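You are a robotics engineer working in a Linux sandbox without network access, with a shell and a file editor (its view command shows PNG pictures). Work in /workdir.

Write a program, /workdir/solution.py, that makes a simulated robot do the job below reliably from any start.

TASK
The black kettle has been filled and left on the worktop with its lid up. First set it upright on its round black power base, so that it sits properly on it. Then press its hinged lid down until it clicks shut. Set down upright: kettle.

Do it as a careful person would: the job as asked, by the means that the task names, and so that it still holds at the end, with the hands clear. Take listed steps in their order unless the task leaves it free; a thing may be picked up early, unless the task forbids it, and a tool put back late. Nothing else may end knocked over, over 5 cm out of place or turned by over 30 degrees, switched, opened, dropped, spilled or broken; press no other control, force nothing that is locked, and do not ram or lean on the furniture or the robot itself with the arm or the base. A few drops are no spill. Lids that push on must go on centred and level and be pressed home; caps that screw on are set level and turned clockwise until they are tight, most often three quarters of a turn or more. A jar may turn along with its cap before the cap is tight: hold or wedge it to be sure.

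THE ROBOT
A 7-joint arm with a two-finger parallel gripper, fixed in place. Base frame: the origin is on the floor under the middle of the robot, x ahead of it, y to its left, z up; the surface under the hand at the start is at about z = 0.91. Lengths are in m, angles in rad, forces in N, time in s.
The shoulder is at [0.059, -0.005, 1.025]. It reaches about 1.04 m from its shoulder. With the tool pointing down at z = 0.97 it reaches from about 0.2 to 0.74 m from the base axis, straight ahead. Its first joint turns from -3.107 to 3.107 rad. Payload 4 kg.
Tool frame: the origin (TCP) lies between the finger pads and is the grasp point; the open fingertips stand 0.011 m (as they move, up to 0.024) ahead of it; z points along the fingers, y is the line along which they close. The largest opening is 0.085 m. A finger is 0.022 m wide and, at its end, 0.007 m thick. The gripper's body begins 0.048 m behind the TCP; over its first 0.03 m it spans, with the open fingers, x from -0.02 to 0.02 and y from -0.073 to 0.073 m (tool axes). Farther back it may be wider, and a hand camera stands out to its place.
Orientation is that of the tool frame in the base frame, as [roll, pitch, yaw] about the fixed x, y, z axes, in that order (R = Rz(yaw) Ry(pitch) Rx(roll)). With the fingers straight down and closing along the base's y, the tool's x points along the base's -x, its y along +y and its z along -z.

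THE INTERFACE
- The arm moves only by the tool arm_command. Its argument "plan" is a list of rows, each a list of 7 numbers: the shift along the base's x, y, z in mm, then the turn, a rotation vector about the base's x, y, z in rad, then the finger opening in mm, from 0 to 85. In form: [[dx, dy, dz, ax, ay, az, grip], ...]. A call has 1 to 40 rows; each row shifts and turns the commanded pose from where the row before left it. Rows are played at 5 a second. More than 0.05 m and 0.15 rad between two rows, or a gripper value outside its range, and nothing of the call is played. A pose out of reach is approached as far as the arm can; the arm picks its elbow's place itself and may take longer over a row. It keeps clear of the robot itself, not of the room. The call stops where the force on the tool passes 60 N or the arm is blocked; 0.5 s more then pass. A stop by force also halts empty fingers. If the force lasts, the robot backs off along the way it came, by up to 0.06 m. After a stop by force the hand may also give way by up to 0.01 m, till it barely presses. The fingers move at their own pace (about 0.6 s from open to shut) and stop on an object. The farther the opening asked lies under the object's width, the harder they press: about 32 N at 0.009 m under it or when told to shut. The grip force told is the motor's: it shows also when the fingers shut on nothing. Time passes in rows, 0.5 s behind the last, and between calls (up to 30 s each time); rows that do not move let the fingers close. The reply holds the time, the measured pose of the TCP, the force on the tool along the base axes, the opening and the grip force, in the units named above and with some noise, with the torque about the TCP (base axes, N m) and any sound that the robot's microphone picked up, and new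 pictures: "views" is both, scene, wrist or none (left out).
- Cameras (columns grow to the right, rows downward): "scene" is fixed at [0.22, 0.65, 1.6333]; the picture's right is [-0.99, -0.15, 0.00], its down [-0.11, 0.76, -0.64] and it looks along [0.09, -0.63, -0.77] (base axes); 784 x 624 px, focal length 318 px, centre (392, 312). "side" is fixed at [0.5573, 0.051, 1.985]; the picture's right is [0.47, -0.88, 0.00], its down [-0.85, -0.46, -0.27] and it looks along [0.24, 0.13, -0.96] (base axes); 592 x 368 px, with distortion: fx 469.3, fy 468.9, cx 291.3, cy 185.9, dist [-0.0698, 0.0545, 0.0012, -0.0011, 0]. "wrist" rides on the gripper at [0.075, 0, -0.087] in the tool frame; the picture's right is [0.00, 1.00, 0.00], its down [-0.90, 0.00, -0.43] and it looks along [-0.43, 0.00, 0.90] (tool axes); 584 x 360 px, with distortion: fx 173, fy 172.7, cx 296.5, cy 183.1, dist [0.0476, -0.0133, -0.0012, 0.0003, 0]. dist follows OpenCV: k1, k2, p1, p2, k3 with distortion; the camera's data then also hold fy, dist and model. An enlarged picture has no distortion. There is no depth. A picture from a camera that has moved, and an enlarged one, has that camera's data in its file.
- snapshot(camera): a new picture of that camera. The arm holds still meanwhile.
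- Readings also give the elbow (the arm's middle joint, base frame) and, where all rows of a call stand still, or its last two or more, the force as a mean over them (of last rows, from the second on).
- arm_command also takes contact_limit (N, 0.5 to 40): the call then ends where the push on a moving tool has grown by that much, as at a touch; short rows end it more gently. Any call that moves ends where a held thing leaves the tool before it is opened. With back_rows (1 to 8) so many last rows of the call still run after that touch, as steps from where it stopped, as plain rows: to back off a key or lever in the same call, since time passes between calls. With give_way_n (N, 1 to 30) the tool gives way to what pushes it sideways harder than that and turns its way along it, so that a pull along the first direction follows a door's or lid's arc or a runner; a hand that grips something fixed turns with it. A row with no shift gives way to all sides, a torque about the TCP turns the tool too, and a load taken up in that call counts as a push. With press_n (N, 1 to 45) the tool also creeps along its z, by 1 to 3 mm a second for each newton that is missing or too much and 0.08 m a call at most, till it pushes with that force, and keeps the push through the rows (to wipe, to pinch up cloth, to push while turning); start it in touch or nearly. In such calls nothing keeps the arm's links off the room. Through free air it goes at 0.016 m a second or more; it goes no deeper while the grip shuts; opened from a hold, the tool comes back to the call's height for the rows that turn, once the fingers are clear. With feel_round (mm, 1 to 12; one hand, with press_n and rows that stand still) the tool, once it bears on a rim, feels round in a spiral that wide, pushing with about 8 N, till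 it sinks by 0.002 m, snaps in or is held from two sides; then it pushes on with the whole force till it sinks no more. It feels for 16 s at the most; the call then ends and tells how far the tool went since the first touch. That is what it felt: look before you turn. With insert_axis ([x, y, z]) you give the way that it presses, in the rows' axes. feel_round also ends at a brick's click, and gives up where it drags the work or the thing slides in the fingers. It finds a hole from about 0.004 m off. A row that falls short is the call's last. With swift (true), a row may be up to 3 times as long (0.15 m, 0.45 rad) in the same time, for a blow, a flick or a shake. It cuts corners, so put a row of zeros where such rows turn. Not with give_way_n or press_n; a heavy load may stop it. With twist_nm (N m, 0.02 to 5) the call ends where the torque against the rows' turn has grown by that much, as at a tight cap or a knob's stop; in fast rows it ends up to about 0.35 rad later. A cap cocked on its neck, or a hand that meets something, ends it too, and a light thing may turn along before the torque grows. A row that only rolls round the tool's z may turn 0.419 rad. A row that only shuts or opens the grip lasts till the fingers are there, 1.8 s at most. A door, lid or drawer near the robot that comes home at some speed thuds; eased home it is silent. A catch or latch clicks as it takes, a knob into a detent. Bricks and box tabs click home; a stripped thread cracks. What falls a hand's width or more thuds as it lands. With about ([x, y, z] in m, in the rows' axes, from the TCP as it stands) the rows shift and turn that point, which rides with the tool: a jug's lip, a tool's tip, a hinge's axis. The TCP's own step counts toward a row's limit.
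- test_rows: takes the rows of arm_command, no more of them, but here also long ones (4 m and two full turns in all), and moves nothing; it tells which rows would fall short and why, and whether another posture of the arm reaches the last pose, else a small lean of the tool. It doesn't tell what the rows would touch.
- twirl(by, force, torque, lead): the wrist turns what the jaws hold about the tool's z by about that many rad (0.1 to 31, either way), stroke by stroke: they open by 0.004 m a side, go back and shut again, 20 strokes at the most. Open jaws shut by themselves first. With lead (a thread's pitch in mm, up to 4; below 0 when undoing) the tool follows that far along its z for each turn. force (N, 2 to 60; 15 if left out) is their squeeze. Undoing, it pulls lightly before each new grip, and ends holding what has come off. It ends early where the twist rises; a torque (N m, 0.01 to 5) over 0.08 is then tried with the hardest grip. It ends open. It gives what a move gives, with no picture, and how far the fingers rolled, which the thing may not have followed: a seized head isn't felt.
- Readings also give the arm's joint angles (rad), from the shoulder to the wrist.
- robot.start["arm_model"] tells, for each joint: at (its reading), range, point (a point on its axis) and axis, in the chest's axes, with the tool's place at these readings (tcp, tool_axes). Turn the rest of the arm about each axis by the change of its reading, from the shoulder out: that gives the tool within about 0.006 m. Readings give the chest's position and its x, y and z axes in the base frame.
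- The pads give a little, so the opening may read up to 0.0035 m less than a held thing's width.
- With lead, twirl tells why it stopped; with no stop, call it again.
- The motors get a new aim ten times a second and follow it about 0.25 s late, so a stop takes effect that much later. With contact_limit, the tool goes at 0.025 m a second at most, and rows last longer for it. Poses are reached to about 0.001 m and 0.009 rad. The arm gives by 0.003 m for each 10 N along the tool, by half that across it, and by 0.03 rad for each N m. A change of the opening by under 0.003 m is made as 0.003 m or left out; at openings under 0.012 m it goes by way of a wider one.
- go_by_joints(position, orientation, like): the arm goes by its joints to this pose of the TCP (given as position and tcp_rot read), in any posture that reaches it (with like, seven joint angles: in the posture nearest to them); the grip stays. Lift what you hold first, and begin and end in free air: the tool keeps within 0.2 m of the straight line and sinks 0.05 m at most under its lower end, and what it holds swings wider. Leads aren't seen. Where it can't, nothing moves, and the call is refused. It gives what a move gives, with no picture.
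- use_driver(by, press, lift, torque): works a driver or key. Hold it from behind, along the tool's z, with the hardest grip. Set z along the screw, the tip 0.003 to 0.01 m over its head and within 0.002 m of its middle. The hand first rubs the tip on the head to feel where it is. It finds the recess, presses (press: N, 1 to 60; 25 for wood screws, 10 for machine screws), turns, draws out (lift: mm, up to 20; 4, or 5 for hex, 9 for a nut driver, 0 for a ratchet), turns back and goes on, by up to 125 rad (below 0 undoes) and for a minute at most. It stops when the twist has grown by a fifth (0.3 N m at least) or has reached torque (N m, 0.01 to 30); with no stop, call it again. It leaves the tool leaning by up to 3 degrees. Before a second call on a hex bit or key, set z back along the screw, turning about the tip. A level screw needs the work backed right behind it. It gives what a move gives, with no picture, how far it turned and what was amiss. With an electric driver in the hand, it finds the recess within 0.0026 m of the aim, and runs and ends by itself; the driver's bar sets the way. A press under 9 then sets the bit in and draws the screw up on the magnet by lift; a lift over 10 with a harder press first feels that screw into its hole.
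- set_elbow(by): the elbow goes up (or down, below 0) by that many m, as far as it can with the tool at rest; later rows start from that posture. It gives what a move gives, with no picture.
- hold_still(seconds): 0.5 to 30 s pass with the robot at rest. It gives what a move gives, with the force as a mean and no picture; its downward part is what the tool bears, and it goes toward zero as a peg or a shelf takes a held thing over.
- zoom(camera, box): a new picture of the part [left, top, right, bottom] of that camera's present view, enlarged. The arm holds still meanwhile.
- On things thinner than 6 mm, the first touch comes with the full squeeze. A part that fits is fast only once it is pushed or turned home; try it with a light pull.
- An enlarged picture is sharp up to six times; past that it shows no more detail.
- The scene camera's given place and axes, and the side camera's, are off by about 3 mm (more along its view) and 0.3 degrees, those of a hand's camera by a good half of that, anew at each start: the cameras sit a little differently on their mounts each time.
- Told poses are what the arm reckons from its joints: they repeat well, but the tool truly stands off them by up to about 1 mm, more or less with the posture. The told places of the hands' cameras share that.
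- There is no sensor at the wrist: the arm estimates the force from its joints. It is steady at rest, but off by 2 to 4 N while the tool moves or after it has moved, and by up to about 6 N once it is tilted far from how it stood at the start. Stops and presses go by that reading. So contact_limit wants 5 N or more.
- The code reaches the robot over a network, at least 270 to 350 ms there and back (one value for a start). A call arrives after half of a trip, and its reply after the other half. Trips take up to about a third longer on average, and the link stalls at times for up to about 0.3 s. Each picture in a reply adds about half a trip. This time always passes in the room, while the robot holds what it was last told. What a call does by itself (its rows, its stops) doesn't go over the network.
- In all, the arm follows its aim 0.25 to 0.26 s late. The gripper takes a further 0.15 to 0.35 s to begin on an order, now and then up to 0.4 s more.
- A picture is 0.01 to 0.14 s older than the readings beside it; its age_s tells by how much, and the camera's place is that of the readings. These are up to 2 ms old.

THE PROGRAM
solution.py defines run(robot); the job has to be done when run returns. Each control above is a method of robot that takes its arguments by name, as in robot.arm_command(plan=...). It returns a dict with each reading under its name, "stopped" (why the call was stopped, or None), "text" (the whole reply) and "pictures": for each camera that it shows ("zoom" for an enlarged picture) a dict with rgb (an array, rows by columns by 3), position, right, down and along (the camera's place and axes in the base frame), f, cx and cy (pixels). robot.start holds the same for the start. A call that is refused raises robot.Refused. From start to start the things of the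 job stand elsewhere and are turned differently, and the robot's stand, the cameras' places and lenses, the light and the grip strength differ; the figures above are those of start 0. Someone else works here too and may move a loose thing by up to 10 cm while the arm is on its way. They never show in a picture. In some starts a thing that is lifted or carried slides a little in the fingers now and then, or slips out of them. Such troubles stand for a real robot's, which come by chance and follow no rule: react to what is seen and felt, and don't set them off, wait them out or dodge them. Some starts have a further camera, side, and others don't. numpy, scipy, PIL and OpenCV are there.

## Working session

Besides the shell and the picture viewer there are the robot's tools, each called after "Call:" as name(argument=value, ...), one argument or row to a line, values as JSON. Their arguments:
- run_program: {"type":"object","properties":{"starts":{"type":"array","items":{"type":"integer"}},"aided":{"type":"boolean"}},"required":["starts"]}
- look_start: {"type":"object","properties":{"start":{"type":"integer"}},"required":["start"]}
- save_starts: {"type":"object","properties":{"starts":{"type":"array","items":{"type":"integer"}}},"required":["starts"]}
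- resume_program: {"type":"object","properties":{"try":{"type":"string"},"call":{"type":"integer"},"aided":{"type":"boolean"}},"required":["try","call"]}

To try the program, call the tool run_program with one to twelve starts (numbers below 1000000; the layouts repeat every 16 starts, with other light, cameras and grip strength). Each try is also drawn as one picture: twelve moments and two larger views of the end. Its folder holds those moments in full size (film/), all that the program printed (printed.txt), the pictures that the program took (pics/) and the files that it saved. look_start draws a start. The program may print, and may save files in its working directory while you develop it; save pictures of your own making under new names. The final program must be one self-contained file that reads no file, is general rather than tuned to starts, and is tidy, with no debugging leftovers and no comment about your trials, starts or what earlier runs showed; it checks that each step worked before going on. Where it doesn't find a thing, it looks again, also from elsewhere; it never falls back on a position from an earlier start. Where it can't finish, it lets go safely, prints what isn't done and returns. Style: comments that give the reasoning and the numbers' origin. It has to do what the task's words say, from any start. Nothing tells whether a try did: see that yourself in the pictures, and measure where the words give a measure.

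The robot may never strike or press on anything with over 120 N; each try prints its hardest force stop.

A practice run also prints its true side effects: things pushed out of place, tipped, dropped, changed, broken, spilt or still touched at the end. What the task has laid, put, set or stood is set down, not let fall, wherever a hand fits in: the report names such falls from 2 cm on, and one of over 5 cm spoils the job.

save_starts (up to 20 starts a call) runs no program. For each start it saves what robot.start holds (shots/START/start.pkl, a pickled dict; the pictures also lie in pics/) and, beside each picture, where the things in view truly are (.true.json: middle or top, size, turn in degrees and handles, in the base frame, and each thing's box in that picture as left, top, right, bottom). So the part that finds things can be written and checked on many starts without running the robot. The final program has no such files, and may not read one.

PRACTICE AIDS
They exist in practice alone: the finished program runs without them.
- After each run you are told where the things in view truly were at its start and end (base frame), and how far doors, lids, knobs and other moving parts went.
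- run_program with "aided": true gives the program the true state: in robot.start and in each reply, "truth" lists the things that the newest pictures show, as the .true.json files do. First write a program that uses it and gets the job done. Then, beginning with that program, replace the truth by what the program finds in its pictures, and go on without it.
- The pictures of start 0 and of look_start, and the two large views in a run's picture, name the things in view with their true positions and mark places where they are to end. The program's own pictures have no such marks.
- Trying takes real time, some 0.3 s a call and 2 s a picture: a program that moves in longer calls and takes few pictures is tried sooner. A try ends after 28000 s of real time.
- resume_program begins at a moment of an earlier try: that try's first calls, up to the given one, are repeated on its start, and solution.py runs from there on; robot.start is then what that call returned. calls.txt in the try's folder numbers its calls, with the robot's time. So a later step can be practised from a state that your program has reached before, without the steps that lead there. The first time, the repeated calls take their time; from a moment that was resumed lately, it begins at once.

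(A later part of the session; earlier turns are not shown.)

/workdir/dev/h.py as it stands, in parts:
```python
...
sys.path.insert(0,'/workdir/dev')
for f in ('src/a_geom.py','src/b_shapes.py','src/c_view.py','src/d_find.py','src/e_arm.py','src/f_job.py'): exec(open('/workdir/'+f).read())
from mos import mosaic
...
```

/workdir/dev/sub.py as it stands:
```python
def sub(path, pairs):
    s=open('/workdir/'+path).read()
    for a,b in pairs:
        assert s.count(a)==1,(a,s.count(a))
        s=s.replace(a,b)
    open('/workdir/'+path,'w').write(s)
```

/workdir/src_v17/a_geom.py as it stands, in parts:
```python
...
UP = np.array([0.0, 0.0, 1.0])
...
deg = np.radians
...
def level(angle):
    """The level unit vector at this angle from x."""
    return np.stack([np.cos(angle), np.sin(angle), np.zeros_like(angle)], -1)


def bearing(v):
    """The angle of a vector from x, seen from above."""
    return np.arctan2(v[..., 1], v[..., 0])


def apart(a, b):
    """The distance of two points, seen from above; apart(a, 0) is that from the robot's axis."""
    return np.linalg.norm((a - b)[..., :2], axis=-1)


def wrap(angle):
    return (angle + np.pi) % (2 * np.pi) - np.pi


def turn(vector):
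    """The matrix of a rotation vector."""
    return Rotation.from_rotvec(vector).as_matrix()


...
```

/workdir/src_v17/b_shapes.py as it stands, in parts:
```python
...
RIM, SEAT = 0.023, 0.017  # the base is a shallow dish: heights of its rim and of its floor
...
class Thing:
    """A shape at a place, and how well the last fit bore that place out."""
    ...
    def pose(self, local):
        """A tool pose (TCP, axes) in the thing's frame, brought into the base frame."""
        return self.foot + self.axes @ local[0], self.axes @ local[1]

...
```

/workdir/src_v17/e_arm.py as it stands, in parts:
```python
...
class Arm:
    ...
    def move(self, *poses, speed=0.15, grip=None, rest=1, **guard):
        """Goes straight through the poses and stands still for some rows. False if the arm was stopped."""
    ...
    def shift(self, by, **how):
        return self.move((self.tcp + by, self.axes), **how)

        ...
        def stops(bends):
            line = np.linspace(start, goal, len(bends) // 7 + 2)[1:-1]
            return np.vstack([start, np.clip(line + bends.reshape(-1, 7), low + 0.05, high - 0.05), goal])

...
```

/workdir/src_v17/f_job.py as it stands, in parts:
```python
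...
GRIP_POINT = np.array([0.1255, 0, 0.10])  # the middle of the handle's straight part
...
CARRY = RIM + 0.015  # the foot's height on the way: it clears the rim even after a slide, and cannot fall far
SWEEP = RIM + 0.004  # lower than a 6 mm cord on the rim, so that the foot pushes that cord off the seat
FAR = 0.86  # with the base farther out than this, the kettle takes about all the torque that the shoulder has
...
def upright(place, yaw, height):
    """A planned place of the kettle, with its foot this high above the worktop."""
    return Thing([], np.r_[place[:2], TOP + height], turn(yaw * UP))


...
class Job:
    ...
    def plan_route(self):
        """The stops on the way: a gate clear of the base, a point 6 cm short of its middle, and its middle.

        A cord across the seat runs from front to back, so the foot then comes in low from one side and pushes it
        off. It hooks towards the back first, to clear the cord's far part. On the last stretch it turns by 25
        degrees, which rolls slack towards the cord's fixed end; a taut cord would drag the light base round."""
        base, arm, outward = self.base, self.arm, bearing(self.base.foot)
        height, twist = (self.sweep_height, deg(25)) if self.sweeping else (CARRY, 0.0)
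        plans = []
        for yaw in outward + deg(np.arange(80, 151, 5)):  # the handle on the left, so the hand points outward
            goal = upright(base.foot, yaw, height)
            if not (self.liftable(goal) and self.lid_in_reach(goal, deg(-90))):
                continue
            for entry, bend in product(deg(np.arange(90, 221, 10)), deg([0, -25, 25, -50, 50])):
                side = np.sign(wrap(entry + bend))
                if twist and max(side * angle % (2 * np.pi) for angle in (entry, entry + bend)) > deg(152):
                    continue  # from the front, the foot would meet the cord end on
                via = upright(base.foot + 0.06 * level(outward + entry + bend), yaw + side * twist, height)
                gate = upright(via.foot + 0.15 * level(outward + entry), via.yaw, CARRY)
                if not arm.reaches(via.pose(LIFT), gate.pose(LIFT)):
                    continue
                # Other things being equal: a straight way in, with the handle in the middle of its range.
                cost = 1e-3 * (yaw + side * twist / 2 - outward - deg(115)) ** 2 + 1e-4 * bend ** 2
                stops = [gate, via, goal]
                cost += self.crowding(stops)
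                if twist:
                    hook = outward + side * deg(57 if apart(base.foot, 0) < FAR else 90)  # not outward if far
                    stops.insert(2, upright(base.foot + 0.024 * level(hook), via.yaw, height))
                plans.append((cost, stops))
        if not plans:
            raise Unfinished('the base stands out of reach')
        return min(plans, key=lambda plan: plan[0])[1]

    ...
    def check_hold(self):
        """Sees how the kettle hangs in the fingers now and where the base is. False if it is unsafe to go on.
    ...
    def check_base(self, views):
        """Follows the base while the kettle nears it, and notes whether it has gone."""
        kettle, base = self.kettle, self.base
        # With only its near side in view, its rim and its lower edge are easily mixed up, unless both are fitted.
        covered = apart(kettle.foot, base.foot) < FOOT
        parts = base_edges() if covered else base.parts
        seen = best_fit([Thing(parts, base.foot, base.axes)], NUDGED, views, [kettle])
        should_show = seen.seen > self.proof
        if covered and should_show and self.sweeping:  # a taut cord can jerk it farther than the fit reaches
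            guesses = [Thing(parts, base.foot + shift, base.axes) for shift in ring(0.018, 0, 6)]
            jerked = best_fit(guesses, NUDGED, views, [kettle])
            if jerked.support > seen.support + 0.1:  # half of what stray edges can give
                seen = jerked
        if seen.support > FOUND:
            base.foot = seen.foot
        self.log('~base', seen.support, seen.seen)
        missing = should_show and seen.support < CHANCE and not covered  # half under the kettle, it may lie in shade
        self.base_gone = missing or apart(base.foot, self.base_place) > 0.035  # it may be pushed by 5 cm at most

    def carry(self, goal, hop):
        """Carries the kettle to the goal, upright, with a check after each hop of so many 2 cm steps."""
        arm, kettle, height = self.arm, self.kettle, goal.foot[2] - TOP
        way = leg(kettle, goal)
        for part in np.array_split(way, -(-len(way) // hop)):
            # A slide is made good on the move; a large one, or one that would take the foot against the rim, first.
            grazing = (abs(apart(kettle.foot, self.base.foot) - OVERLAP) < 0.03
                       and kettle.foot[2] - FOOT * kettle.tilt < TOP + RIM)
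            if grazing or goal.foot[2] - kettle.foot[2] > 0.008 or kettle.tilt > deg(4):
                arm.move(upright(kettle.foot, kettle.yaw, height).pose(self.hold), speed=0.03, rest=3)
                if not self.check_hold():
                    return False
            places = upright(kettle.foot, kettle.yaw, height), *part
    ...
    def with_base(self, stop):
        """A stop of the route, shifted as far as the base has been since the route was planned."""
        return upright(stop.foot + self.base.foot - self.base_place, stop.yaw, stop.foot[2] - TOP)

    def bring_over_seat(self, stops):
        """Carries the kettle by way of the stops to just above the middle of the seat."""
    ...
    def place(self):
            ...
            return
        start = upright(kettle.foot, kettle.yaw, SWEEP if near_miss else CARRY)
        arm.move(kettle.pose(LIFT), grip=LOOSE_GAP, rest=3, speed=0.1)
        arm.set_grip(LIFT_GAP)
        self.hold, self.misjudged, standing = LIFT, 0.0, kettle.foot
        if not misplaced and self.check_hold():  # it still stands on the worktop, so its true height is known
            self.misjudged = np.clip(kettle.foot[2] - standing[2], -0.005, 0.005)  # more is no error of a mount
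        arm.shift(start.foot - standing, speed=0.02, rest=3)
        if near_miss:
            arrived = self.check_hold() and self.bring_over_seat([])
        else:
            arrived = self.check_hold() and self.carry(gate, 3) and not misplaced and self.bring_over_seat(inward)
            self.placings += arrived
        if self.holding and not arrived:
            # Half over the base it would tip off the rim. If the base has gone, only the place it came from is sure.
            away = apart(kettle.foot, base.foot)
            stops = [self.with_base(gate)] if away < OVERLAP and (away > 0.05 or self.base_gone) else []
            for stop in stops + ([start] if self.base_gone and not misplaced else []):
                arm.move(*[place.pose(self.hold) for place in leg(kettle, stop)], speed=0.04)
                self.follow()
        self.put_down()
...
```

```bash
cd /workdir; cat src/d_find.py; grep -n "def plan_route" -A48 src_v12y/f_job.py
```

```text
# ----------------------------------------------------------------------------------------------------------------------
# Finding the kettle, its base, the cord and the free worktop
# ----------------------------------------------------------------------------------------------------------------------

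def contrast(view, inside, outside):
    """The step in tone between pairs of points, capped so that a whole outline outweighs a few strong edges."""
    rise = view.sample(view.project(outside)) - view.sample(view.project(inside))
    return np.nan_to_num(np.clip(rise, -0.3, 0.4)) * (view.depth(inside) > 0.02)


def likely_places(views, profile, grid, count):
    """The places on the grid where a dark, round thing shows best. The profile lists points of its outline as
    degrees from the side that faces the camera, radius and height."""
    angle, radius, height = np.array(profile, float).T
    places, score = grid[..., None, :], np.zeros(grid.shape[:2])
    for view in views:
        outward = level(bearing(view.eye - places) + deg(angle))
        edge = places + radius[:, None] * outward + height[:, None] * UP
        sight = unit(view.eye - edge)
        across = 0.011 * unit(outward - sight * (outward * sight).sum(-1, keepdims=True))  # just over a grid step
        score += contrast(view, edge - across, edge + across).mean(-1)
    peaks = np.argwhere(score == ndimage.maximum_filter(score, 7))
    return grid[tuple(peaks[np.argsort(-score[tuple(peaks.T)])[:count]].T)]


def best_match(views, candidates, shifts, width):
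    """The candidate whose outline, at the best of the shifts, has most contrast over this width to either side."""
    scores = []
    for thing in candidates:
        score = np.zeros(len(shifts))
        for view in views:
            points, normals, _ = outline(view, [thing], 1.7 * width)
            moved, across = points + shifts[:, None], width * normals @ view.axes[:2]
            score += contrast(view, moved - across, moved + across).sum(1) / (len(points) + 10)
        thing.foot = thing.foot + shifts[score.argmax()]
        scores.append(score.max())
    return candidates[np.argmax(scores)]


def search_base(views, grid, kettle):
    """The best fit of the base on the grid. Its outline is its lower edge in front and its rim behind."""
    profile = [(a, 0.09, RIM * (abs(a) > 90)) for a in range(-180, 180, 15)]
    guesses = [Thing(base_parts(), place, np.eye(3)) for place in likely_places(views, profile, grid, 5)]
    return best_fit(guesses, LYING, views, [kettle])


def kettles_at(foot, yaw, lid, base):
    """The ways in which the kettle can rest here. Each is a height and a lean away from the base."""
    offset = np.ones(3) if base is None else foot - base.foot
    away, rests = apart(offset, 0), [(0.0, 0.0)]  # on the worktop
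    if away < IN_SEAT:
        rests = [(SEAT, 0.0)]
    elif away < 0.04:  # flat on the rim, or dipping by the seat's 6 mm over the foot's radius
        rests = [(RIM, 0.0), (RIM - 0.002, deg(-4))]
    elif away < 0.09:
        rests = [(RIM, 0.0)]
    elif away < FOOT + 0.088:  # propped: the foot's far edge is on the worktop, and the rim (0.088) is under it
        lean = np.arctan2(RIM, away + FOOT - 0.088)
        rests = [(FOOT * np.sin(lean), lean)]
    across = level(bearing(offset) + np.pi / 2)
    return [Thing(kettle_parts(lid), np.r_[foot[:2], TOP + height], turn(lean * across) @ turn(yaw * UP))
            for height, lean in rests]


def refit(kettle, views, base):
    """Fits a kettle that is at rest, with the freedom that its place leaves it."""
    if kettle.foot[2] < TOP + 0.001:
        return fit([kettle], [STANDING], views)
    skews = fit([kettle], [RAISED], views, [base], NARROW)
    return skews if kettle.support > FOUND else fit([kettle], [RAISED], views, [base])  # it may lean far


def search_kettle(views, grid, lid, base, last=None):
    """The best fit of the kettle on the grid: first its round body, then the way the handle points, then all of it."""
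    profile = [(a, 0.079 - 0.1 * z, z) for a in (-90, 90) for z in np.linspace(0.02, 0.18, 7)]  # the tapering sides
    profile += [(a, FOOT, 0) for a in range(-60, 61, 20)] + [(a, 0.06, 0.196) for a in range(120, 241, 30)]
    shifts, yaws = box(*[np.linspace(-0.02, 0.02, 9)] * 2, [0]), deg(np.arange(0, 360, 10))
    if base is not None:
        grid = grid + RIM * UP * (apart(grid, base.foot) < 0.13)[..., None]  # about there the base lifts it
    guesses = [best_match(views, turned, shifts, 0.006) for place in likely_places(views, profile, grid, 3)
               for turned in zip(*[kettles_at(place, yaw, lid, base) for yaw in yaws])]
    if last is not None:
        guesses += kettles_at(last.foot, last.yaw, lid, base)
    for guess in guesses:
        refit(guess, views, base)
    return max(guesses, key=lambda guess: guess.support)


Cord = namedtuple('Cord', 'point across loose')


def cord_on_seat(view, base, kettle):
    """The base's cord, if it lies on the seat: a point on its nearer half, the direction across it, and whether it
    is loose. A loose cord shows all the way over the seat; one that breaks off is caught in the base."""
    grid = plane(base.foot + SEAT * UP, 0.07, 0.001)
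    edges = ndimage.gaussian_gradient_magnitude(view.sample(view.project(grid), view.shades[..., 1]), 1.2)
    # Within 6 cm of its middle a bare seat is evenly shaded, and grain seldom makes a slope of 6 % per mm.
    seat = (apart(grid, base.foot) < 0.06) & np.isfinite(edges) & ~view.hides(kettle, grid)
    points = grid[seat & (edges > 0.06)]
    if len(points) < 150:  # in mm2: 2.5 cm of a 6 mm cord
        return None
    along = np.linalg.eigh(np.cov(points.T))[1][:, -1]
    across = np.cross(UP, along)
    line = grid[seat & (abs((grid - points.mean(0)) @ across) < 0.002)]
    unseen = np.setdiff1d(np.round(1000 * line @ along), np.round(1000 * points @ along))  # whole mm along that line
    nearer = points[apart(points, 0) <= np.median(apart(points, 0))]
    return Cord(nearer.mean(0), across, len(unseen) < 20)  # a bend or a dull stretch hides less than that


class Worktop:
    """A map, in cells of 1 cm, of where bare worktop shows round the base. Each view has a vote on each cell."""

    def __init__(self, views, base, kettle):
        grid = plane(base.foot, 0.6)
        away = apart(grid, base.foot)
        votes = np.zeros(away.shape)
        for view in views:
            pixels = view.project(grid)
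            red, green, blue = (view.sample(pixels, view.shades[..., k]) for k in range(3))
            seen = np.isfinite(red) & (view.depth(grid) > 0.05) & ~view.hides(kettle, grid)
            colour = np.stack([red, red - green, green - blue], -1)
            usual = colour[seen & (away > 0.1) & (away < 0.25)]
            if len(usual) > 200:
                for k in (0, 1):  # the lighter and redder quarter of what surrounds the base is surely worktop
                    usual = usual[usual[:, k] >= np.median(usual[:, k])]
                off = colour - np.median(usual, 0)
                # Toaster, hob and pans are darker than a shadow on it (0.58 as bright); the tiles are yellower.
                votes += seen * np.where((off[..., 0] > -0.55) & (off[..., 2] - off[..., 1] < 0.13), 1, -1)
        free = ndimage.median_filter((votes > 0) | (away < 0.1) | (apart(grid, kettle.foot) < 0.14), 5)
        self.room = 0.01 * (ndimage.distance_transform_edt(free) - ndimage.distance_transform_edt(~free))
        self.corner = grid[0, 0]

    def clearance(self, points):
        """The distance of each point from what isn't worktop; below 0 where it is over such a thing."""
        cells = (points - self.corner)[..., :2] / 0.01
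        return ndimage.map_coordinates(self.room, np.moveaxis(cells, -1, 0), order=1, mode='nearest')
309:    def plan_route(self):
310-        """The stops on the way: a gate clear of the base, a point just short of its middle, and its middle.
311-
312-        A cord across the seat runs from the front up to the wall, so the foot then comes in low from one side and
313-        pushes it off. A taut cord would drag the light base round, and two things keep it slack. The kettle hooks
314-        towards the back first, so that it meets the cord high up, where the way round it is shorter. And it turns
315-        by 25 degrees on the last stretch, which rolls the cord towards the end that is fixed in the base."""
316-        base, arm, outward = self.base, self.arm, bearing(self.base.foot)
317-        height, short, twist = (self.sweep_height, 0.07, deg(25)) if self.sweeping else (CARRY, 0.06, 0.0)
318-        plans = []
319-        for yaw in outward + deg(np.arange(80, 151, 5)):  # the handle on the left, so the hand points outward
320-            goal = upright(base.foot, yaw, height)
321-            if not (self.liftable(goal) and self.lid_in_reach(goal, deg(-90))):
322-                continue
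323-            for entry, bend in product(deg(np.arange(90, 221, 10)), deg([0, -25, 25, -50, 50])):
324-                side = np.sign(wrap(entry + bend))
325-                if twist and (abs(wrap(entry)) > deg(152) or abs(wrap(entry + bend)) > deg(117)):
326-                    continue  # from farther in front, the foot would meet the cord low down or end on
327-                via = upright(base.foot + short * level(outward + entry + bend), yaw + side * twist, height)
328-                gate = upright(via.foot + 0.15 * level(outward + entry), via.yaw, CARRY)
329-                if not arm.reaches(via.pose(LIFT), gate.pose(LIFT)):
330-                    continue
331-                # Other things being equal: a straight way in, with the handle ending in the middle of its range.
332-                cost = 1e-3 * (yaw - outward - deg(115)) ** 2 + 1e-4 * bend ** 2
333-                stops = [gate, via, goal]
334-                cost += self.crowding(stops)
335-                if twist:
336-                    stops.insert(2, upright(base.foot + 0.036 * level(outward + side * deg(70)), via.yaw, height))
337-                plans.append((cost, stops))
338-        if not plans:
339-            raise Unfinished('the base stands out of reach')
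340-        return min(plans, key=lambda plan: plan[0])[1]
341-
342-    def crowding(self, stops):
343-        """The cost of a route for passing within 4 cm of other things, and for not keeping to one side of a cord."""
344-        way = [place for start, end in zip([self.kettle, *stops], stops) for place in leg(start, end, 0.04)]
345-        extent = np.vstack([ring(FOOT, 0, 16), 0.125 * level(deg(-60)),  # the foot and the switch,
346-                            [(0.137, 0, 0), (0.16, -0.02, 0), (0.18, 0.06, 0), (0.16, 0.12, 0)]])  # handle and hand
347-        room = self.worktop.clearance(np.array([place.foot + extent @ place.axes.T for place in way]))
348-        cost = 0.1 * (np.clip(0.04 - room, 0, 0.08) ** 2).sum()
349-        if self.sweeping:
350-            aside = np.array([place.foot - self.cord.point for place in way[-6:-2]]) @ self.cord.across
351-            cost += 2 * min((np.maximum(0.055 - sign * aside, 0) ** 2).mean() for sign in (-1, 1))
352-        return cost
353-
354-    @property
355-    def holding(self):
356-        """Whether the bar is wedged: otherwise the jaws reach the opening asked, and press on nothing."""
357-        return self.hold is not None and self.arm.reading['grip_force'] > 6 and self.arm.gap > LIFT_GAP / 1000
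```

```bash
cd /workdir; cmp solution.py final_v4.py && echo "solution = v4"; diff -rq src src_v17; cat dev/lg.py dev/basemove.py dev/res.sh dev/sub.py; ls runs | tail -30
```

```text
solution = v4
import sys,re,glob
# compact log: python3 dev/lg.py RUN [t0 t1]
f=glob.glob('/workdir/runs/%s*/log.txt'%sys.argv[1])[0]; t0,t1=(float(x) for x in sys.argv[2:4]) if len(sys.argv)>3 else (0,1e9); t=0
for l in open(f):
    if 'swing' in l: continue
    m=re.match(r'\s*([\d.]+) ',l)
    if m: t=float(m.group(1))
    if not t0<=t<=t1: continue
    l=re.sub(r' +',' ',l.rstrip()).replace('[ ','[').replace(' lid82','')
    l=re.sub(r'K \[[^\]]*\] (y-?\d+)',r'\1',l,count=1); l=re.sub(r' q\[.*','',l); l=re.sub(r'stopped in row \d+: ','',l)
    print(l[:60] if 'STOP' in l else l)
import pickle,glob,sys,numpy as np
for pat in sys.argv[1:]:
  for f in sorted(glob.glob(f'/workdir/runs/{pat}*/data.pkl')):
    D=[d for d in pickle.load(open(f,'rb')) if 'kettle base' in d['truth']]
    if not D: continue
    P=lambda b: np.array(b.get('top') or b['centre']); b0=P(D[0]['truth']['kettle base']); y0=D[0]['truth']['kettle base']['yaw']
    out=[]; last=None
    for d in D:
        b=d['truth']['kettle base']; v=(int(1000*np.linalg.norm((P(b)-b0)[:2])),int(b['yaw']-y0))
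        if v!=last: out.append('%.0f:%d/%d'%(d['time'],*v)); last=v
    print(f.split('/')[-2],' '.join(out))
cd /workdir; for p in "$@"; do python3 dev/near.py $p | grep . | sed 's/^\([^ ]*\) /\1 /' ; grep -h RESULT runs/$p*/log.txt | tr '\n' ' '; echo; done
def sub(path, pairs):
    s=open('/workdir/'+path).read()
    for a,b in pairs:
        assert s.count(a)==1,(a,s.count(a))
        s=s.replace(a,b)
    open('/workdir/'+path,'w').write(s)
077_start333
078_start125
078_start221
078_start317
078_start333
079_start125
079_start221
079_start29
079_start333
079_start45
079_start61
080_start221
080_start29
080_start333
080_start45
081_start125
081_start221
081_start29
081_start317
081_start333
081_start45
082_start221
083_start221
084_start333
085_start45
086_start125
087_start45
088_start125
089_start29
090_start317
```

```bash
cd /workdir; grep -H " route" runs/*/log.txt 2>/dev/null | grep "True False" | sed 's/  */ /g' | awk -F'[/:]' '{print $2, $4}' | tail -50 | cut -c1-170; cat dev/hook.py | cut -c1-200 | head -70
```

```text
# ---- development only ----
import pickle as _pk
np.set_printoptions(precision=1, suppress=True, linewidth=200)
_T = {}
_LOG = []
def _p(*a): _LOG.append(' '.join(str(x) for x in a))
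_call, _view = Arm.call, Arm.view
_SAVED = []
def _fk(m, q, chest):
    R = np.eye(3); t = np.zeros(3); P = []
    for i in range(7):
        p = np.array(m['point'][i]) + chest; P.append(R @ p + t)
        r = turn(unit(np.array(m['axis'][i])) * (q[i] - m['at'][i])); t = t + R @ (p - r @ p); R = R @ r
    return R @ (np.array(m['tcp']) + chest) + t, R @ np.array(m['tool_axes']).T, P
def _c(self, control, **kw):
    q0 = np.array(self.reading['joint angles']); p0 = self.tcp; e0 = self.reading['elbow'][2]
    try: r = _call(self, control, **kw)
    except self.robot.Refused as e:
        _p('   REFUSED', control, e, np.round(kw.get('position', 0), 2).tolist(), np.round(kw.get('like', 0), 2).tolist()); raise
    if control == 'set_elbow': _p('   elbow', round(kw['by'], 3), q0, np.array(r['joint angles']), 'dz', round(r['elbow'][2] - e0, 3), 'tcp', (self.tcp - p0) * 1000, r['time'])
    if control == 'go_by_joints':
        q1 = np.array(r['joint angles']); pts = []
        for s in np.linspace(0, 1, 15):
            p, R, P = _fk(self.robot.start['arm_model'], q0 + s * (q1 - q0), np.array(self.robot.start['chest position']))
            pts += [np.vstack(hand_parts(0.085)) @ R.T + p]
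        pts = np.vstack(pts); far = apart(pts, 0) > 0.42
        _p('   swing', q0, q1, 'far top %.2f low %.2f' % (pts[far, 2].max(), pts[:, 2].min()))
    for t in r.get('truth') or []: _T.setdefault(t['name'], {}).update(t)
    if r.get('stopped'): _p('   STOP', r['stopped'][:90])
    for l in r['text'].splitlines():
        if l.startswith('heard'): _p('   ', l, r.get('time'))
    if control in ('zoom', 'snapshot'):
        _SAVED.append(dict(cam=kw['camera'], pic=r['pictures'].get('zoom') or r['pictures'][kw['camera']], p=self.tcp, R=self.axes, gap=self.reading['finger_gap'], elbow=self.reading['elbow'], time=se
    return r
Arm.call = _c
def _true_kettle():
    k = _T['kettle']; l = _T['kettle lid']; c = np.array(k['centre'])
    R = Rotation.align_vectors([np.array(k['handles'][0]) - c, np.array(l['pivot']) - c, np.array(l['axis']) * 0.1], [[0.094, 0, 0.015], [0.030, 0, 0.101], [0, 0.1, 0]])[0].as_matrix()
    return c - R @ [0.0315, 0, 0.098], R
def _lean(R):
    y = bearing(R[:, 0]); return np.degrees([R[:, 2] @ level(y), R[:, 2] @ level(y + np.pi / 2)])
def _log(self, tag, *a, seen=None, nudged=None):
    arm = self.arm; k, b = self.kettle, self.base; r = arm.reading
    if tag == '~base':
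        b.support, b.seen = a; return
    if seen: k.support = seen.support
    s = '%5.1f %-9s %s' % (r['time'], tag, ' '.join(str(np.round(np.array(x) * 1.0, 2).tolist()) for x in a))
    if not a:
        s += 'K %s y%.0f ln%s s%.2f B s%.2f k-b%s' % ((k.foot * 1000).round().astype(int), np.degrees(k.yaw), _lean(k.axes), k.support, b.support, ((k.foot - b.foot) * 1000).round().astype(int))
        if 'kettle' in _T and 'kettle base' in _T:
            c, R = _true_kettle(); B = np.r_[(_T['kettle base'].get('top') or _T['kettle base']['centre'])[:2], TOP]
            s += ' | eK%s ey%.1f eB%s T k-b%s ln%s by%.0f lid%.0f' % (((k.foot - c) * 1000).round().astype(int), np.degrees(wrap(k.yaw - bearing(R[:, 0]))), ((b.foot - B)[:2] * 1000).round().astype(in
        s += ' n%d' % getattr(b, 'seen', 0) * (tag == 'hold') + ' | F%s g%.1f/%.0f' % (np.round(r['force']).astype(int), r['finger_gap'] * 1000, r['grip_force'])
        if tag in ('ready', 'hold', 'swivelled', 'pushed'): s += ' q%s' % np.array(r['joint angles'])
    if _SAVED: _SAVED[-1].setdefault('tag', tag); _SAVED[-1].setdefault('skew', arm.scene_skew)
    _p(s)
Job.log = _log
_run = run
def run(robot):
    try: _run(robot)
    finally:
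        _pk.dump(_SAVED, open('data.pkl', 'wb')); open('log.txt', 'w').write('\n'.join(_LOG) + '\n')
```

```bash
cd /workdir; for f in runs/*/log.txt; do l=$(grep -m1 " route .*1.0 0.0$" $f); [ -n "$l" ] && echo "$(echo $f | cut -d/ -f2) $(echo $l | cut -c1-150 | sed 's/\.0//g')"; done | awk '{split($1,a,"start"); m=a[2]%16; if (m!=13) print m, $0}' | tail -14; python3 dev/basemove.py 0[67]*_start306 0[67]*start318 0[67]*start322 0[67]*start334 | cut -c1-200
```

```text
2 061_start306 22.8 route [-51, 199, 131] [3, 59, 131] [15, 17, 131] 1 0
2 065_start306 23 route [-51, 199, 131] [3, 59, 131] [15, 18, 131] 1 0
14 065_start318 23.4 route [-70, 197, 154] [-20, 56, 154] [16, 17, 154] 1 0
14 073_start318 23.8 route [-113, 183, 154] [-17, 67, 154] [19, 32, 154] 1 0
2 077_start306 23.7 route [-51, 209, 131] [4, 69, 131] [17, 31, 131] 1 0
14 077_start318 23.9 route [-113, 183, 129] [-17, 67, 129] [18, 31, 129] 1 0
061_start306 13:0/0 119:3/2 123:5/4 126:13/10 133:14/11
065_start306 13:0/0 119:1/1 124:3/3 127:9/7 130:9/8 156:13/10
077_start306 13:0/0 121:1/1 126:12/9 130:22/16 133:26/19
065_start318 13:0/0
073_start318 13:0/0
077_start318 13:0/0 129:2/2
```

```bash
cd /workdir; cat > dev/p18.py <<'EOF'
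exec(open('dev/sub.py').read())
sub('src/f_job.py', [
("SWEEP = RIM + 0.004  #", "SWEEP = RIM + 0.005  #"),
('''        """The stops on the way: a gate clear of the base, a point 6 cm short of its middle, and its middle.

        A cord across the seat runs from front to back, so the foot then comes in low from one side and pushes it
        off. It hooks towards the back first, to clear the cord's far part. On the last stretch it turns by 25
        degrees, which rolls slack towards the cord's fixed end; a taut cord would drag the light base round."""
        base, arm, outward = self.base, self.arm, bearing(self.base.foot)
        height, twist = (self.sweep_height, deg(25)) if self.sweeping else (CARRY, 0.0)
''', '''        """The stops on the way: a gate clear of the base, a point just short of its middle, and its middle.

        A cord across the seat runs from the front up to the wall, so the foot then comes in low from one side and
        pushes it off. A taut cord would drag the light base round, and three things keep it slack. The kettle hooks
        towards the back first, so that it meets the cord high up, where the way round it is shorter. It turns on
        the last stretch, which rolls the cord towards the end that is fixed in the base. And it stops 1 cm short."""
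        base, arm, outward = self.base, self.arm, bearing(self.base.foot)
        height, short, twist = (self.sweep_height, 0.07, deg(13)) if self.sweeping else (CARRY, 0.06, 0.0)
'''),
('''                if twist and max(side * angle % (2 * np.pi) for angle in (entry, entry + bend)) > deg(152):
                    continue  # from the front, the foot would meet the cord end on
                via = upright(base.foot + 0.06 * level(outward + entry + bend), yaw + side * twist, height)
''', '''                if twist and (abs(wrap(entry)) > deg(152) or abs(wrap(entry + bend)) > deg(117)):
                    continue  # from farther in front, the foot would meet the cord low down or end on
                via = upright(base.foot + short * level(outward + entry + bend), yaw + side * twist, height)
'''),
('''                # Other things being equal: a straight way in, with the handle in the middle of its range.
                cost = 1e-3 * (yaw + side * twist / 2 - outward - deg(115)) ** 2 + 1e-4 * bend ** 2
''', '''                # Other things being equal: a straight way in, with the handle ending in the middle of its range.
                cost = 1e-3 * (yaw - outward - deg(115)) ** 2 + 1e-4 * bend ** 2
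'''),
('''                    hook = outward + side * deg(57 if apart(base.foot, 0) < FAR else 90)  # not outward if far
                    stops.insert(2, upright(base.foot + 0.024 * level(hook), via.yaw, height))
''', '''                    stops[2:] = (upright(base.foot + 0.036 * level(outward + side * deg(70)), via.yaw, height),
                                 upright(base.foot + 0.01 * level(outward + side * deg(155)), yaw, height))
'''),
('''        kettle, base = self.kettle, self.base
        hop, near = (1, 0.006) if self.sweeping else (2, 0.003)  # a cord pushes back, and can drag the base
        if not all(self.carry(self.with_base(stop), hop) for stop in stops):
            return False
        for _ in range(2):
            centred = apart(kettle.foot, base.foot) <= near and kettle.tilt <= deg(1)
            if not (centred or self.carry(upright(base.foot, kettle.yaw, SWEEP), 2)):
                return False
        return True
''', '''        kettle, base = self.kettle, self.base
        if not all(self.carry(self.with_base(stop), 2) for stop in stops):
            return False
        for _ in range(2):
            centred = apart(kettle.foot, base.foot) <= 0.003 and kettle.tilt <= deg(1)
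            if not (centred or self.carry(upright(base.foot, kettle.yaw, SWEEP), 2)):
                return False
        return True

    def sweep_into_seat(self, stops):
        """Pushes the cord aside by way of the stops, then slides the kettle the last bit with some of its weight on
        the base, which keeps the base in its place while the cord is tautest."""
        kettle, base, arm = self.kettle, self.base, self.arm
        if not all(self.carry(self.with_base(stop), 1) for stop in stops):
            if apart(kettle.foot, base.foot) > 0.04 or not self.check_hold():  # else the arm has merely stalled
                return False
        arm.shift(-0.03 * UP, speed=0.01, contact_limit=5)
        for _ in range(5):
            if not self.check_hold():
                return False
            miss = (base.foot - kettle.foot) * [1, 1, 0]
            if apart(miss, 0) < 0.005:  # within the foot's play
                break
            step = miss * min(1.2, 0.016 / apart(miss, 0))  # a little more than the miss, as the arm gives
            # The pads pass on little torque about the bar, so half of a step across the handle is made by turning.
            spin = 0.5 * (step @ level(kettle.yaw + np.pi / 2)) / GRIP_POINT[0]
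            arm.move(Thing([], kettle.foot + step, turn(spin * UP) @ kettle.axes).pose(self.hold), speed=0.02, rest=3)
        return True
'''),
('''        if near_miss:
            arrived = self.check_hold() and self.bring_over_seat([])
        else:
            arrived = self.check_hold() and self.carry(gate, 3) and not misplaced and self.bring_over_seat(inward)
''', '''        bring_home = self.sweep_into_seat if self.sweeping else self.bring_over_seat
        if near_miss:
            arrived = self.check_hold() and bring_home([start])
        else:
            arrived = self.check_hold() and self.carry(gate, 3) and not misplaced and bring_home(inward)
'''),
])
EOF
python3 dev/p18.py && sh dev/build.sh && echo built
```

```text
built
```

```bash
cd /workdir; grep -c sweep_into_seat solution.py; cp -r src src_v18
```

```text
2
```

Call:
run_program(
  starts=[333,221,306,318],
  aided=true,
)

```text
start 333: the program ran to its end; ended at 229 s after 125 calls; force stops 0; side effects: none; picture: runs/091_start333/film.png
truly, at the start (base frame, m): kettle middle [0.68, 0.1, 1.008], turned 157.0 degrees; kettle base top [0.887, -0.221, 0.927], turned 52.0 degrees; kettle lid middle [0.659, 0.108, 1.166], turned to 81.9 degrees (shut 0.0, open 82.0); hob power key middle [0.367, -0.063, 0.916], slid to -0.0 (shut 0.0, open 0.002); hob minus key middle [0.339, -0.091, 0.916], slid to -0.0 (shut 0.0, open 0.002); hob plus key middle [0.31, -0.12, 0.916], slid to -0.0 (shut 0.0, open 0.002); hob one zone key middle [0.268, -0.162, 0.916], slid to -0.0 (shut 0.0, open 0.002); pan lid middle [0.438, -0.269, 1.021], turned -135.0 degrees; hob two zone key middle [0.24, -0.19, 0.916], slid to -0.0 (shut 0.0, open 0.002); hob three zone key middle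 [0.211, -0.218, 0.916], slid to -0.0 (shut 0.0, open 0.002); saucepan middle [0.422, -0.322, 0.967], turned -107.0 degrees; hob four zone key middle [0.183, -0.247, 0.916], slid to -0.0 (shut 0.0, open 0.002); kettle switch middle [0.695, 0.198, 0.932], turned to -0.0 degrees (shut 0.0, open 14.0); pan lid middle [0.643, -0.325, 1.031], turned -135.0 degrees
truly, at the end (base frame, m): kettle middle [0.868, -0.194, 1.024], turned 130.0 degrees; kettle base top [0.887, -0.223, 0.927], turned 54.0 degrees; kettle lid middle [0.886, -0.215, 1.125], turned to -0.0 degrees (shut 0.0, open 82.0); pan lid middle [0.438, -0.269, 1.021], turned -135.0 degrees; pan lid middle [0.643, -0.325, 1.031], turned -135.0 degrees
truly, parts that move: kettle lid turns from 0 (shut) to 82 (open) degrees: 81.9 at the start, -0 to 81.9 on the way, -0 at the end; hob power key slides from 0 (shut) to 2 (open) mm: -0 at the start, -0 to -0 on the way, -0 at the end; hob minus key slides from 0 (shut) to 2 (open) mm: -0 at the start, -0 to -0 on the way, -0 at the end; hob plus key slides from 0 (shut) to 2 (open) mm: -0 at the start, -0 to -0 on the way, -0 at the end; hob one zone key slides from 0 (shut) to 2 (open) mm: -0 at the start, -0 to -0 on the way, -0 at the end; hob two zone key slides from 0 (shut) to 2 (open) mm: -0 at the start, -0 to -0 on the way, -0 at the end; hob three zone key slides from 0 (shut) to 2 (open) mm: -0 at the start, -0 to -0 on the way, -0 at the end; hob four zone key slides from 0 (shut) to 2 (open) mm: -0 at the start, -0 to -0 on the way, -0 at the end
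Done: the kettle sits on its base, and its lid has clicked shut.

start 221: the program ran to its end; ended at 269 s after 139 calls; force stops 0; side effects: none; picture: runs/091_start221/film.png
truly, at the start (base frame, m): kettle middle [0.68, 0.1, 1.008], turned 157.0 degrees; kettle base top [0.887, -0.221, 0.927], turned 52.0 degrees; kettle lid middle [0.659, 0.108, 1.166], turned to 81.9 degrees (shut 0.0, open 82.0); hob power key middle [0.367, -0.063, 0.916], slid to -0.0 (shut 0.0, open 0.002); hob minus key middle [0.339, -0.091, 0.916], slid to -0.0 (shut 0.0, open 0.002); pan lid middle [0.438, -0.269, 1.021], turned -135.0 degrees; hob plus key middle [0.31, -0.12, 0.916], slid to -0.0 (shut 0.0, open 0.002); kettle switch middle [0.695, 0.198, 0.932], turned to -0.0 degrees (shut 0.0, open 14.0); saucepan middle [0.422, -0.322, 0.967], turned -107.0 degrees; pan lid middle [0.643, -0.325, 1.031], turned -135.0 degrees; stew pan middle [0.643, -0.325, 0.964], turned -135.0 degrees; kettle cord middle [0.868, -0.204, 1.018]
truly, at the end (base frame, m): kettle middle [0.864, -0.211, 1.024], turned 146.0 degrees; kettle lid middle [0.887, -0.227, 1.125], turned to -0.0 degrees (shut 0.0, open 82.0); pan lid middle [0.643, -0.325, 1.031], turned -135.0 degrees; pan lid middle [0.438, -0.269, 1.021], turned -135.0 degrees
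truly, parts that move: kettle lid turns from 0 (shut) to 82 (open) degrees: 81.9 at the start, 0 to 82 on the way, -0 at the end; hob power key slides from 0 (shut) to 2 (open) mm: -0 at the start, -0 to -0 on the way, -0 at the end; hob minus key slides from 0 (shut) to 2 (open) mm: -0 at the start, -0 to -0 on the way, -0 at the end; hob plus key slides from 0 (shut) to 2 (open) mm: -0 at the start, -0 to -0 on the way, -0 at the end; kettle switch turns from 0 (shut) to 14 (open) degrees: -0 at the start, -0 to -0 on the way, 0 at the end; kettle socket switch turns from 0 (shut) to 16 (open) degrees: 16 at the start, 16 to 16 on the way, 16 at the end; toaster lever slides from 0 (shut) to 76 (open) mm: -0 at the start, -0 to -0 on the way, -0 at the end; cooker isolator switch turns from 0 (shut) to 16 (open) degrees: 16 at the start, 16 to 16 on the way, 16 at the end
Done: the kettle sits on its base, and its lid has clicked shut.

start 306: the program ran to its end; ended at 229 s after 125 calls; force stops 0; side effects: none; picture: runs/091_start306/film.png
truly, at the start (base frame, m): kettle middle [0.625, 0.229, 1.008], turned 119.0 degrees; kettle base top [0.805, -0.117, 0.927], turned 55.0 degrees; kettle lid middle [0.614, 0.248, 1.166], turned to 81.9 degrees (shut 0.0, open 82.0); hob power key middle [0.332, -0.028, 0.916], slid to -0.0 (shut 0.0, open 0.002); hob minus key middle [0.303, -0.056, 0.916], slid to -0.0 (shut 0.0, open 0.002); hob plus key middle [0.275, -0.084, 0.916], slid to -0.0 (shut 0.0, open 0.002); kettle switch middle [0.697, 0.297, 0.932], turned to -0.0 degrees (shut 0.0, open 14.0); pan lid middle [0.403, -0.233, 1.021], turned -135.0 degrees; dryer water tank middle [0.636, 0.131, 0.762], slid to 0.0 (shut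 0.0, open 0.26); saucepan middle [0.387, -0.287, 0.967], turned -107.0 degrees; dryer dial middle [0.336, -0.008, 0.762], turned to 0.0 degrees (shut 0.0, open 300.0); kettle cord middle [0.819, -0.138, 1.03]; pan lid middle [0.608, -0.29, 1.031], turned -135.0 degrees; kettle base middle [0.805, -0.117, 0.921], turned 55.0 degrees; stew pan middle [0.608, -0.29, 0.964], turned -135.0 degrees; toaster browning dial middle [0.892, 0.119, 0.948], turned to 100.0 degrees (shut 0.0, open 250.0)
truly, at the end (base frame, m): kettle middle [0.784, -0.122, 1.024], turned 129.0 degrees; kettle base top [0.806, -0.146, 0.927], turned 77.0 degrees; kettle lid middle [0.801, -0.144, 1.125], turned to -0.0 degrees (shut 0.0, open 82.0); pan lid middle [0.403, -0.233, 1.021], turned -135.0 degrees; pan lid middle [0.608, -0.29, 1.031], turned -135.0 degrees
truly, parts that move: kettle lid turns from 0 (shut) to 82 (open) degrees: 81.9 at the start, -0 to 82 on the way, -0 at the end; hob power key slides from 0 (shut) to 2 (open) mm: -0 at the start, -0 to -0 on the way, -0 at the end; hob minus key slides from 0 (shut) to 2 (open) mm: -0 at the start, -0 to -0 on the way, -0 at the end; hob plus key slides from 0 (shut) to 2 (open) mm: -0 at the start, -0 to -0 on the way, -0 at the end; kettle switch turns from 0 (shut) to 14 (open) degrees: -0 at the start, -0 to -0 on the way, 0 at the end; dryer water tank slides from 0 (shut) to 260 (open) mm: 0 at the start, 0 to 0 on the way, 0 at the end; dryer dial turns from 0 (shut) to 300 (open) degrees: 0 at the start, 0 to 0 on the way, 0 at the end; toaster browning dial turns from 0 (shut) to 250 (open) degrees: 100 at the start, 100 to 100 on the way, 100 at the end
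Done: the kettle sits on its base, and its lid has clicked shut.

start 318: the program ran to its end; ended at 228 s after 116 calls; force stops 0; side effects: none; picture: runs/091_start318/film.png
truly, at the start (base frame, m): kettle middle [0.71, 0.178, 1.008], turned 108.0 degrees; kettle base top [0.823, -0.149, 0.927], turned 58.0 degrees; kettle lid middle [0.703, 0.199, 1.166], turned to 81.9 degrees (shut 0.0, open 82.0); hob power key middle [0.332, -0.098, 0.916], slid to -0.0 (shut 0.0, open 0.002); hob minus key middle [0.303, -0.127, 0.916], slid to -0.0 (shut 0.0, open 0.002); dryer water tank middle [0.636, 0.06, 0.762], slid to 0.0 (shut 0.0, open 0.26); pan lid middle [0.403, -0.304, 1.021], turned -135.0 degrees; kettle switch middle [0.794, 0.231, 0.932], turned to -0.0 degrees (shut 0.0, open 14.0); dryer dial middle [0.336, -0.079, 0.762], turned to 0.0 degrees (shut 0.0, open 300.0); hob one zone key middle [0.233, -0.197, 0.916], slid to -0.0 (shut 0.0, open 0.002); kettle cord middle [0.827, -0.192, 1.03]; saucepan middle [0.387, -0.357, 0.967], turned -107.0 degrees; toaster browning dial middle [0.892, 0.048, 0.948], turned to 100.0 degrees (shut 0.0, open 250.0); kettle base middle [0.823, -0.149, 0.921], turned 58.0 degrees; pan lid middle [0.608, -0.361, 1.031], turned -135.0 degrees
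truly, at the end (base frame, m): kettle middle [0.801, -0.122, 1.024], turned 135.0 degrees; kettle base top [0.823, -0.149, 0.927], turned 59.0 degrees; kettle lid middle [0.82, -0.142, 1.125], turned to -0.0 degrees (shut 0.0, open 82.0)
truly, parts that move: kettle lid turns from 0 (shut) to 82 (open) degrees: 81.9 at the start, -0 to 81.9 on the way, -0 at the end; hob power key slides from 0 (shut) to 2 (open) mm: -0 at the start, -0 to -0 on the way, -0 at the end; hob minus key slides from 0 (shut) to 2 (open) mm: -0 at the start, -0 to -0 on the way, -0 at the end; dryer water tank slides from 0 (shut) to 260 (open) mm: 0 at the start, 0 to 0 on the way, 0 at the end; kettle switch turns from 0 (shut) to 14 (open) degrees: -0 at the start, -0 to -0 on the way, 0 at the end; dryer dial turns from 0 (shut) to 300 (open) degrees: 0 at the start, 0 to 0 on the way, 0 at the end; hob one zone key slides from 0 (shut) to 2 (open) mm: -0 at the start, -0 to -0 on the way, -0 at the end; toaster browning dial turns from 0 (shut) to 250 (open) degrees: 100 at the start, 100 to 100 on the way, 100 at the end
Done: the kettle sits on its base, and its lid has clicked shut.
```

```bash
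cd /workdir; cp final_v4.py solution.py; python3 dev/basemove.py 091; python3 dev/lg.py 091_start221 95 270 | cut -c1-175
```

```text
091_start221 13:0/0 165:1/1 170:12/10 174:18/15 196:14/18
091_start306 13:0/0 120:3/2 127:13/11 132:23/18 135:29/22
091_start318 13:0/0 129:0/1
091_start333 12:0/0 132:1/1 136:2/1 157:2/2
100.2 hold y125 ln[0.2 0. ] s0.65 B s0.51 k-b[-67 145 28] | eK[3 1 0] ey0.6 eB[0 0] T k-b[-69 144 28] ln[0. 0.] by52 n21 | F[0 -1 -12] g44.8/21
 elbow 0.027 [-0.9 1. -1.3 1.6 0.8 0.3 0.8] [-0.9 1. -1.3 1.6 0.7 0.3 0.9] dz 0.013 tcp [0.2 0.4 0.2] 103.7
106.1 hold y126 ln[-0. 0.5] s0.66 B s0.55 k-b[-53 130 28] | eK[2 1 0] ey0.6 eB[-1 0] T k-b[-55 130 28] ln[-0.3 0.6] by52 n17 | F[0 -1 -13] g44.8/20
 elbow 0.024 [-0.9 1. -1.3 1.5 0.7 0.3 0.9] [-0.9 1. -1.3 1.5 0.7 0.3 0.9] dz 0.001 tcp [0.1 0. -0.3] 109.5
111.8 hold y126 ln[-0.1 0.9] s0.62 B s0.55 k-b[-41 117 27] | eK[1 1 1] ey0.6 eB[0 0] T k-b[-42 117 27] ln[-0.3 1.2] by52 n14 | F[0 -1 -13] g44.8/21
 elbow 0.024 [-0.9 1. -1.3 1.5 0.7 0.4 1. ] [-0.9 1. -1.3 1.5 0.7 0.4 0.9] dz -0.001 tcp [0.1 0.2 0. ] 115.2
117.6 hold y125 ln[-0.3 0.2] s0.60 B s0.46 k-b[-32 100 27] | eK[0 0 -1] ey-0.3 eB[0 0] T k-b[-32 100 28] ln[-0. 0.6] by52 n9 | F[1 -2 -13] g44.8/20
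 elbow 0.02 [-0.9 1. -1.3 1.4 0.7 0.4 0.9] [-0.9 1. -1.2 1.4 0.6 0.4 1. ] dz 0.006 tcp [0.2 0.1 -0.4] 120.9
123.2 hold y125 ln[0.3 -0. ] s0.63 B s0.27 k-b[-23 84 29] | eK[3 1 0] ey1.1 eB[0 0] T k-b[-25 83 29] ln[0.1 0. ] by52 n5 | F[0 -2 -13] g44.8/20
127.8 hold y123 ln[0.1 -0.4] s0.67 B s0.00 k-b[-15 66 29] | eK[2 2 1] ey0.9 eB[0 0] T k-b[-17 65 28] ln[-0.1 -0.3] by52 n0 | F[0 -2 -13] g44.8/21
 elbow 0.021 [-0.9 1. -1.3 1.3 0.6 0.4 1. ] [-0.9 1. -1.2 1.3 0.5 0.4 1.1] dz 0.01 tcp [-0.2 0. 0.3] 131.0
133.5 hold y124 ln[0.2 0.3] s0.66 B s0.08 k-b[-2 55 28] | eK[2 1 2] ey1.0 eB[0 0] T k-b[-5 55 27] ln[-0.5 0.7] by52 n2 | F[0 -2 -13] g44.8/21
137.6 hold y123 ln[-0.8 0.2] s0.58 B s0.00 k-b[8 43 25] | eK[-2 0 -2] ey-1.1 eB[0 0] T k-b[11 43 27] ln[-0. 0.7] by52 n0 | F[0 0 -14] g44.8/21
 elbow 0.02 [-0.8 1.1 -1.2 1.2 0.5 0.5 1.2] [-0.8 1.1 -1.2 1.2 0.5 0.5 1.2] dz 0.0 tcp [0.1 -0.1 0.1] 140.9
143.2 hold y126 ln[0.8 0.5] s0.57 B s0.47 k-b[23 33 30] | eK[2 1 0] ey1.2 eB[2 0] T k-b[23 31 30] ln[0.7 0.6] by52 n23 | F[-1 0 -15] g44.8/21
 elbow 0.025 [-0.8 1.1 -1.2 1.1 0.5 0.6 1.2] [-0.8 1.1 -1.2 1.1 0.5 0.6 1.2] dz 0.0 tcp [0.1 0. 0.1] 146.6
148.9 hold y122 ln[-0.8 1.2] s0.60 B s0.49 k-b[16 27 26] | eK[-2 0 -1] ey-1.2 eB[2 0] T k-b[21 27 27] ln[-0.4 1.8] by52 n28 | F[0 0 -12] g44.8/21
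153.0 hold y120 ln[0.7 1.3] s0.62 B s0.57 k-b[12 20 29] | eK[-1 1 -3] ey-1.0 eB[2 0] T k-b[16 18 32] ln[1.5 1.5] by52 n28 | F[1 0 -13] g44.8/21
157.5 hold y124 ln[-1.3 -1.2] s0.58 B s0.58 k-b[12 20 19] | eK[2 2 -6] ey0.1 eB[3 -1] T k-b[13 17 25] ln[0. -1.8] by52 n22 | F[0 0 -11] g44.5/19
 STOP the force on the tool changed by as much as was asked;
160.9 hold y124 ln[-0.4 -0.6] s0.58 B s0.56 k-b[14 20 19] | eK[2 2 -6] ey-0.1 eB[3 -1] T k-b[15 17 24] ln[0.7 -1.1] by52 n19 | F[0 0 -8] g44.5/18
165.3 hold y132 ln[-0.4 -0.5] s0.54 B s0.57 k-b[12 14 20] | eK[0 0 -4] ey-0.5 eB[3 0] T k-b[14 13 24] ln[0.5 -0.5] by53 n41 | F[0 2 -9] g44.5/19
169.5 hold y139 ln[0.9 -3.3] s0.39 B s0.66 k-b[2 9 20] | eK[7 2 -3] ey0.1 eB[1 1] T k-b[-4 7 23] ln[0.6 -5.6] by62 n65 | F[-2 -1 -9] g42.0/17
173.5 hold y144 ln[0.2 -4.4] s0.57 B s0.66 k-b[-3 8 18] | eK[3 2 -4] ey0.6 eB[2 0] T k-b[-5 6 22] ln[0.7 -5.2] by67 n55 | F[-2 0 -9] g42.0/17
 STOP the force on the tool changed by as much as was asked;
177.5 down y144 ln[2. -4.4] s0.57 B s0.66 k-b[-2 5 18] | eK[1 -1 -4] ey-0.7 eB[2 0] T k-b[-1 6 22] ln[2.7 -4.6] by68 | F[0 0 -8] g42.0/17
195.7 find 0.58 0.87 0.31
195.7 kettle y147 ln[-0.3 0.2] s0.58 B s0.66 k-b[-3 10 16] | eK[2 0 0] ey-0.1 eB[3 -4] T k-b[-3 6 16] ln[-0.1 0.1] by70 | F[-1 0 2] g46.8/0
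205.7 base y147 ln[-0.4 0.3] s0.59 B s0.57 k-b[-3 8 15] | eK[2 0 -1] ey0.0 eB[2 -1] T k-b[-3 6 16] ln[-0.1 0.1] by70 | F[-1 -1 0] g46.8/0
225.0 ready y146 ln[-0.7 0.4] s0.55 B s0.57 k-b[-4 9 16] | eK[1 2 0] ey-0.6 eB[2 -1] T k-b[-3 6 16] ln[-0.1 0.1] by70 | F[0 -2 1] g0.0/29
233.4 pushed y146 ln[-0.7 0.4] s0.55 B s0.57 k-b[-4 9 16] | eK[1 2 0] ey-0.6 eB[2 -1] T k-b[-3 6 16] ln[-0.1 0.1] by70 lid3 | F[0 -2 2] g0.0/29
 STOP the force on the tool changed by as much as was asked;
 heard: click 242.4
242.4 press 10.0 -2.27 [5.2, -3.2, 8.9] 1.0
256.8 find 0.31 0.07 0.53
256.8 kettle y147 ln[0.2 0.4] s0.53 B s0.57 k-b[-2 8 16] | eK[3 0 0] ey0.8 eB[2 -1] T k-b[-3 6 16] ln[-0.1 0.1] by70 lid-0 | F[-1 -1 0] g0.0/29
266.7 base y149 ln[0.8 1.2] s0.55 B s0.56 k-b[2 7 15] | eK[7 0 -1] ey2.4 eB[2 -1] T k-b[-3 6 16] ln[-0.1 0.1] by70 lid-0 | F[-1 0 -1] g0.0/29
```

```bash
cd /workdir; python3 dev/lg.py 091_start306 105 165 | cut -c1-175
```

```text
107.3 hold y130 ln[0. 0.1] s0.64 B s0.60 k-b[14 47 28] | eK[4 -2 2] ey1.2 eB[4 -5] T k-b[14 44 27] ln[-0.8 0. ] by55 n68 | F[-1 3 -12] g45.1/20
110.7 hold y130 ln[0. 0.3] s0.63 B s0.63 k-b[18 33 28] | eK[3 -1 1] ey1.3 eB[4 -5] T k-b[20 30 27] ln[-0.5 0.6] by55 n82 | F[-2 4 -12] g45.1/20
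114.5 hold y127 ln[0.1 2.2] s0.63 B s0.65 k-b[15 26 29] | eK[3 -1 2] ey1.3 eB[4 -5] T k-b[16 22 27] ln[-0.5 2.1] by55 n88 | F[1 2 -12] g45.1/20
119.5 hold y122 ln[0.9 2.5] s0.47 B s0.65 k-b[7 14 30] | eK[-4 -4 1] ey-1.4 eB[5 -4] T k-b[16 15 29] ln[0.9 3.6] by57 n100 | F[1 4 -12] g45.1/21
 STOP the force on the tool changed by as much as was asked;
123.3 hold y125 ln[1.9 3.9] s0.59 B s0.70 k-b[15 18 23] | eK[3 -1 2] ey1.3 eB[5 -4] T k-b[17 16 21] ln[1.3 4. ] by57 n73 | F[1 4 -9] g45.1/20
127.2 hold y128 ln[0.9 3.1] s0.62 B s0.68 k-b[2 15 20] | eK[2 -1 0] ey0.8 eB[4 -3] T k-b[4 13 20] ln[0.8 3.1] by66 n55 | F[0 5 -11] g44.8/19
131.9 hold y130 ln[0.7 2.3] s0.60 B s0.72 k-b[-4 8 19] | eK[2 0 0] ey1.2 eB[5 -3] T k-b[-1 5 18] ln[0.7 2.4] by73 n83 | F[0 4 -9] g44.8/19
135.3 hold y129 ln[-1.1 1.5] s0.51 B s0.75 k-b[-4 3 15] | eK[2 4 -2] ey1.2 eB[4 -3] T k-b[-2 -4 17] ln[0.6 0.8] by77 n86 | F[-1 5 -9] g44.8/19
 STOP the force on the tool changed by as much as was asked;
138.7 down y129 ln[-0.3 1.4] s0.51 B s0.75 k-b[-2 4 15] | eK[3 4 -2] ey1.7 eB[4 -3] T k-b[-2 -3 18] ln[1.2 0.5] by77 | F[0 4 -6] g44.8/18
156.4 find 0.49 0.76 0.33
156.4 kettle y129 ln[-0. 0.2] s0.49 B s0.75 k-b[-4 5 17] | eK[2 3 1] ey0.7 eB[4 -3] T k-b[-2 -1 16] ln[0.2 -0. ] by77 | F[0 4 2] g45.8/0
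```

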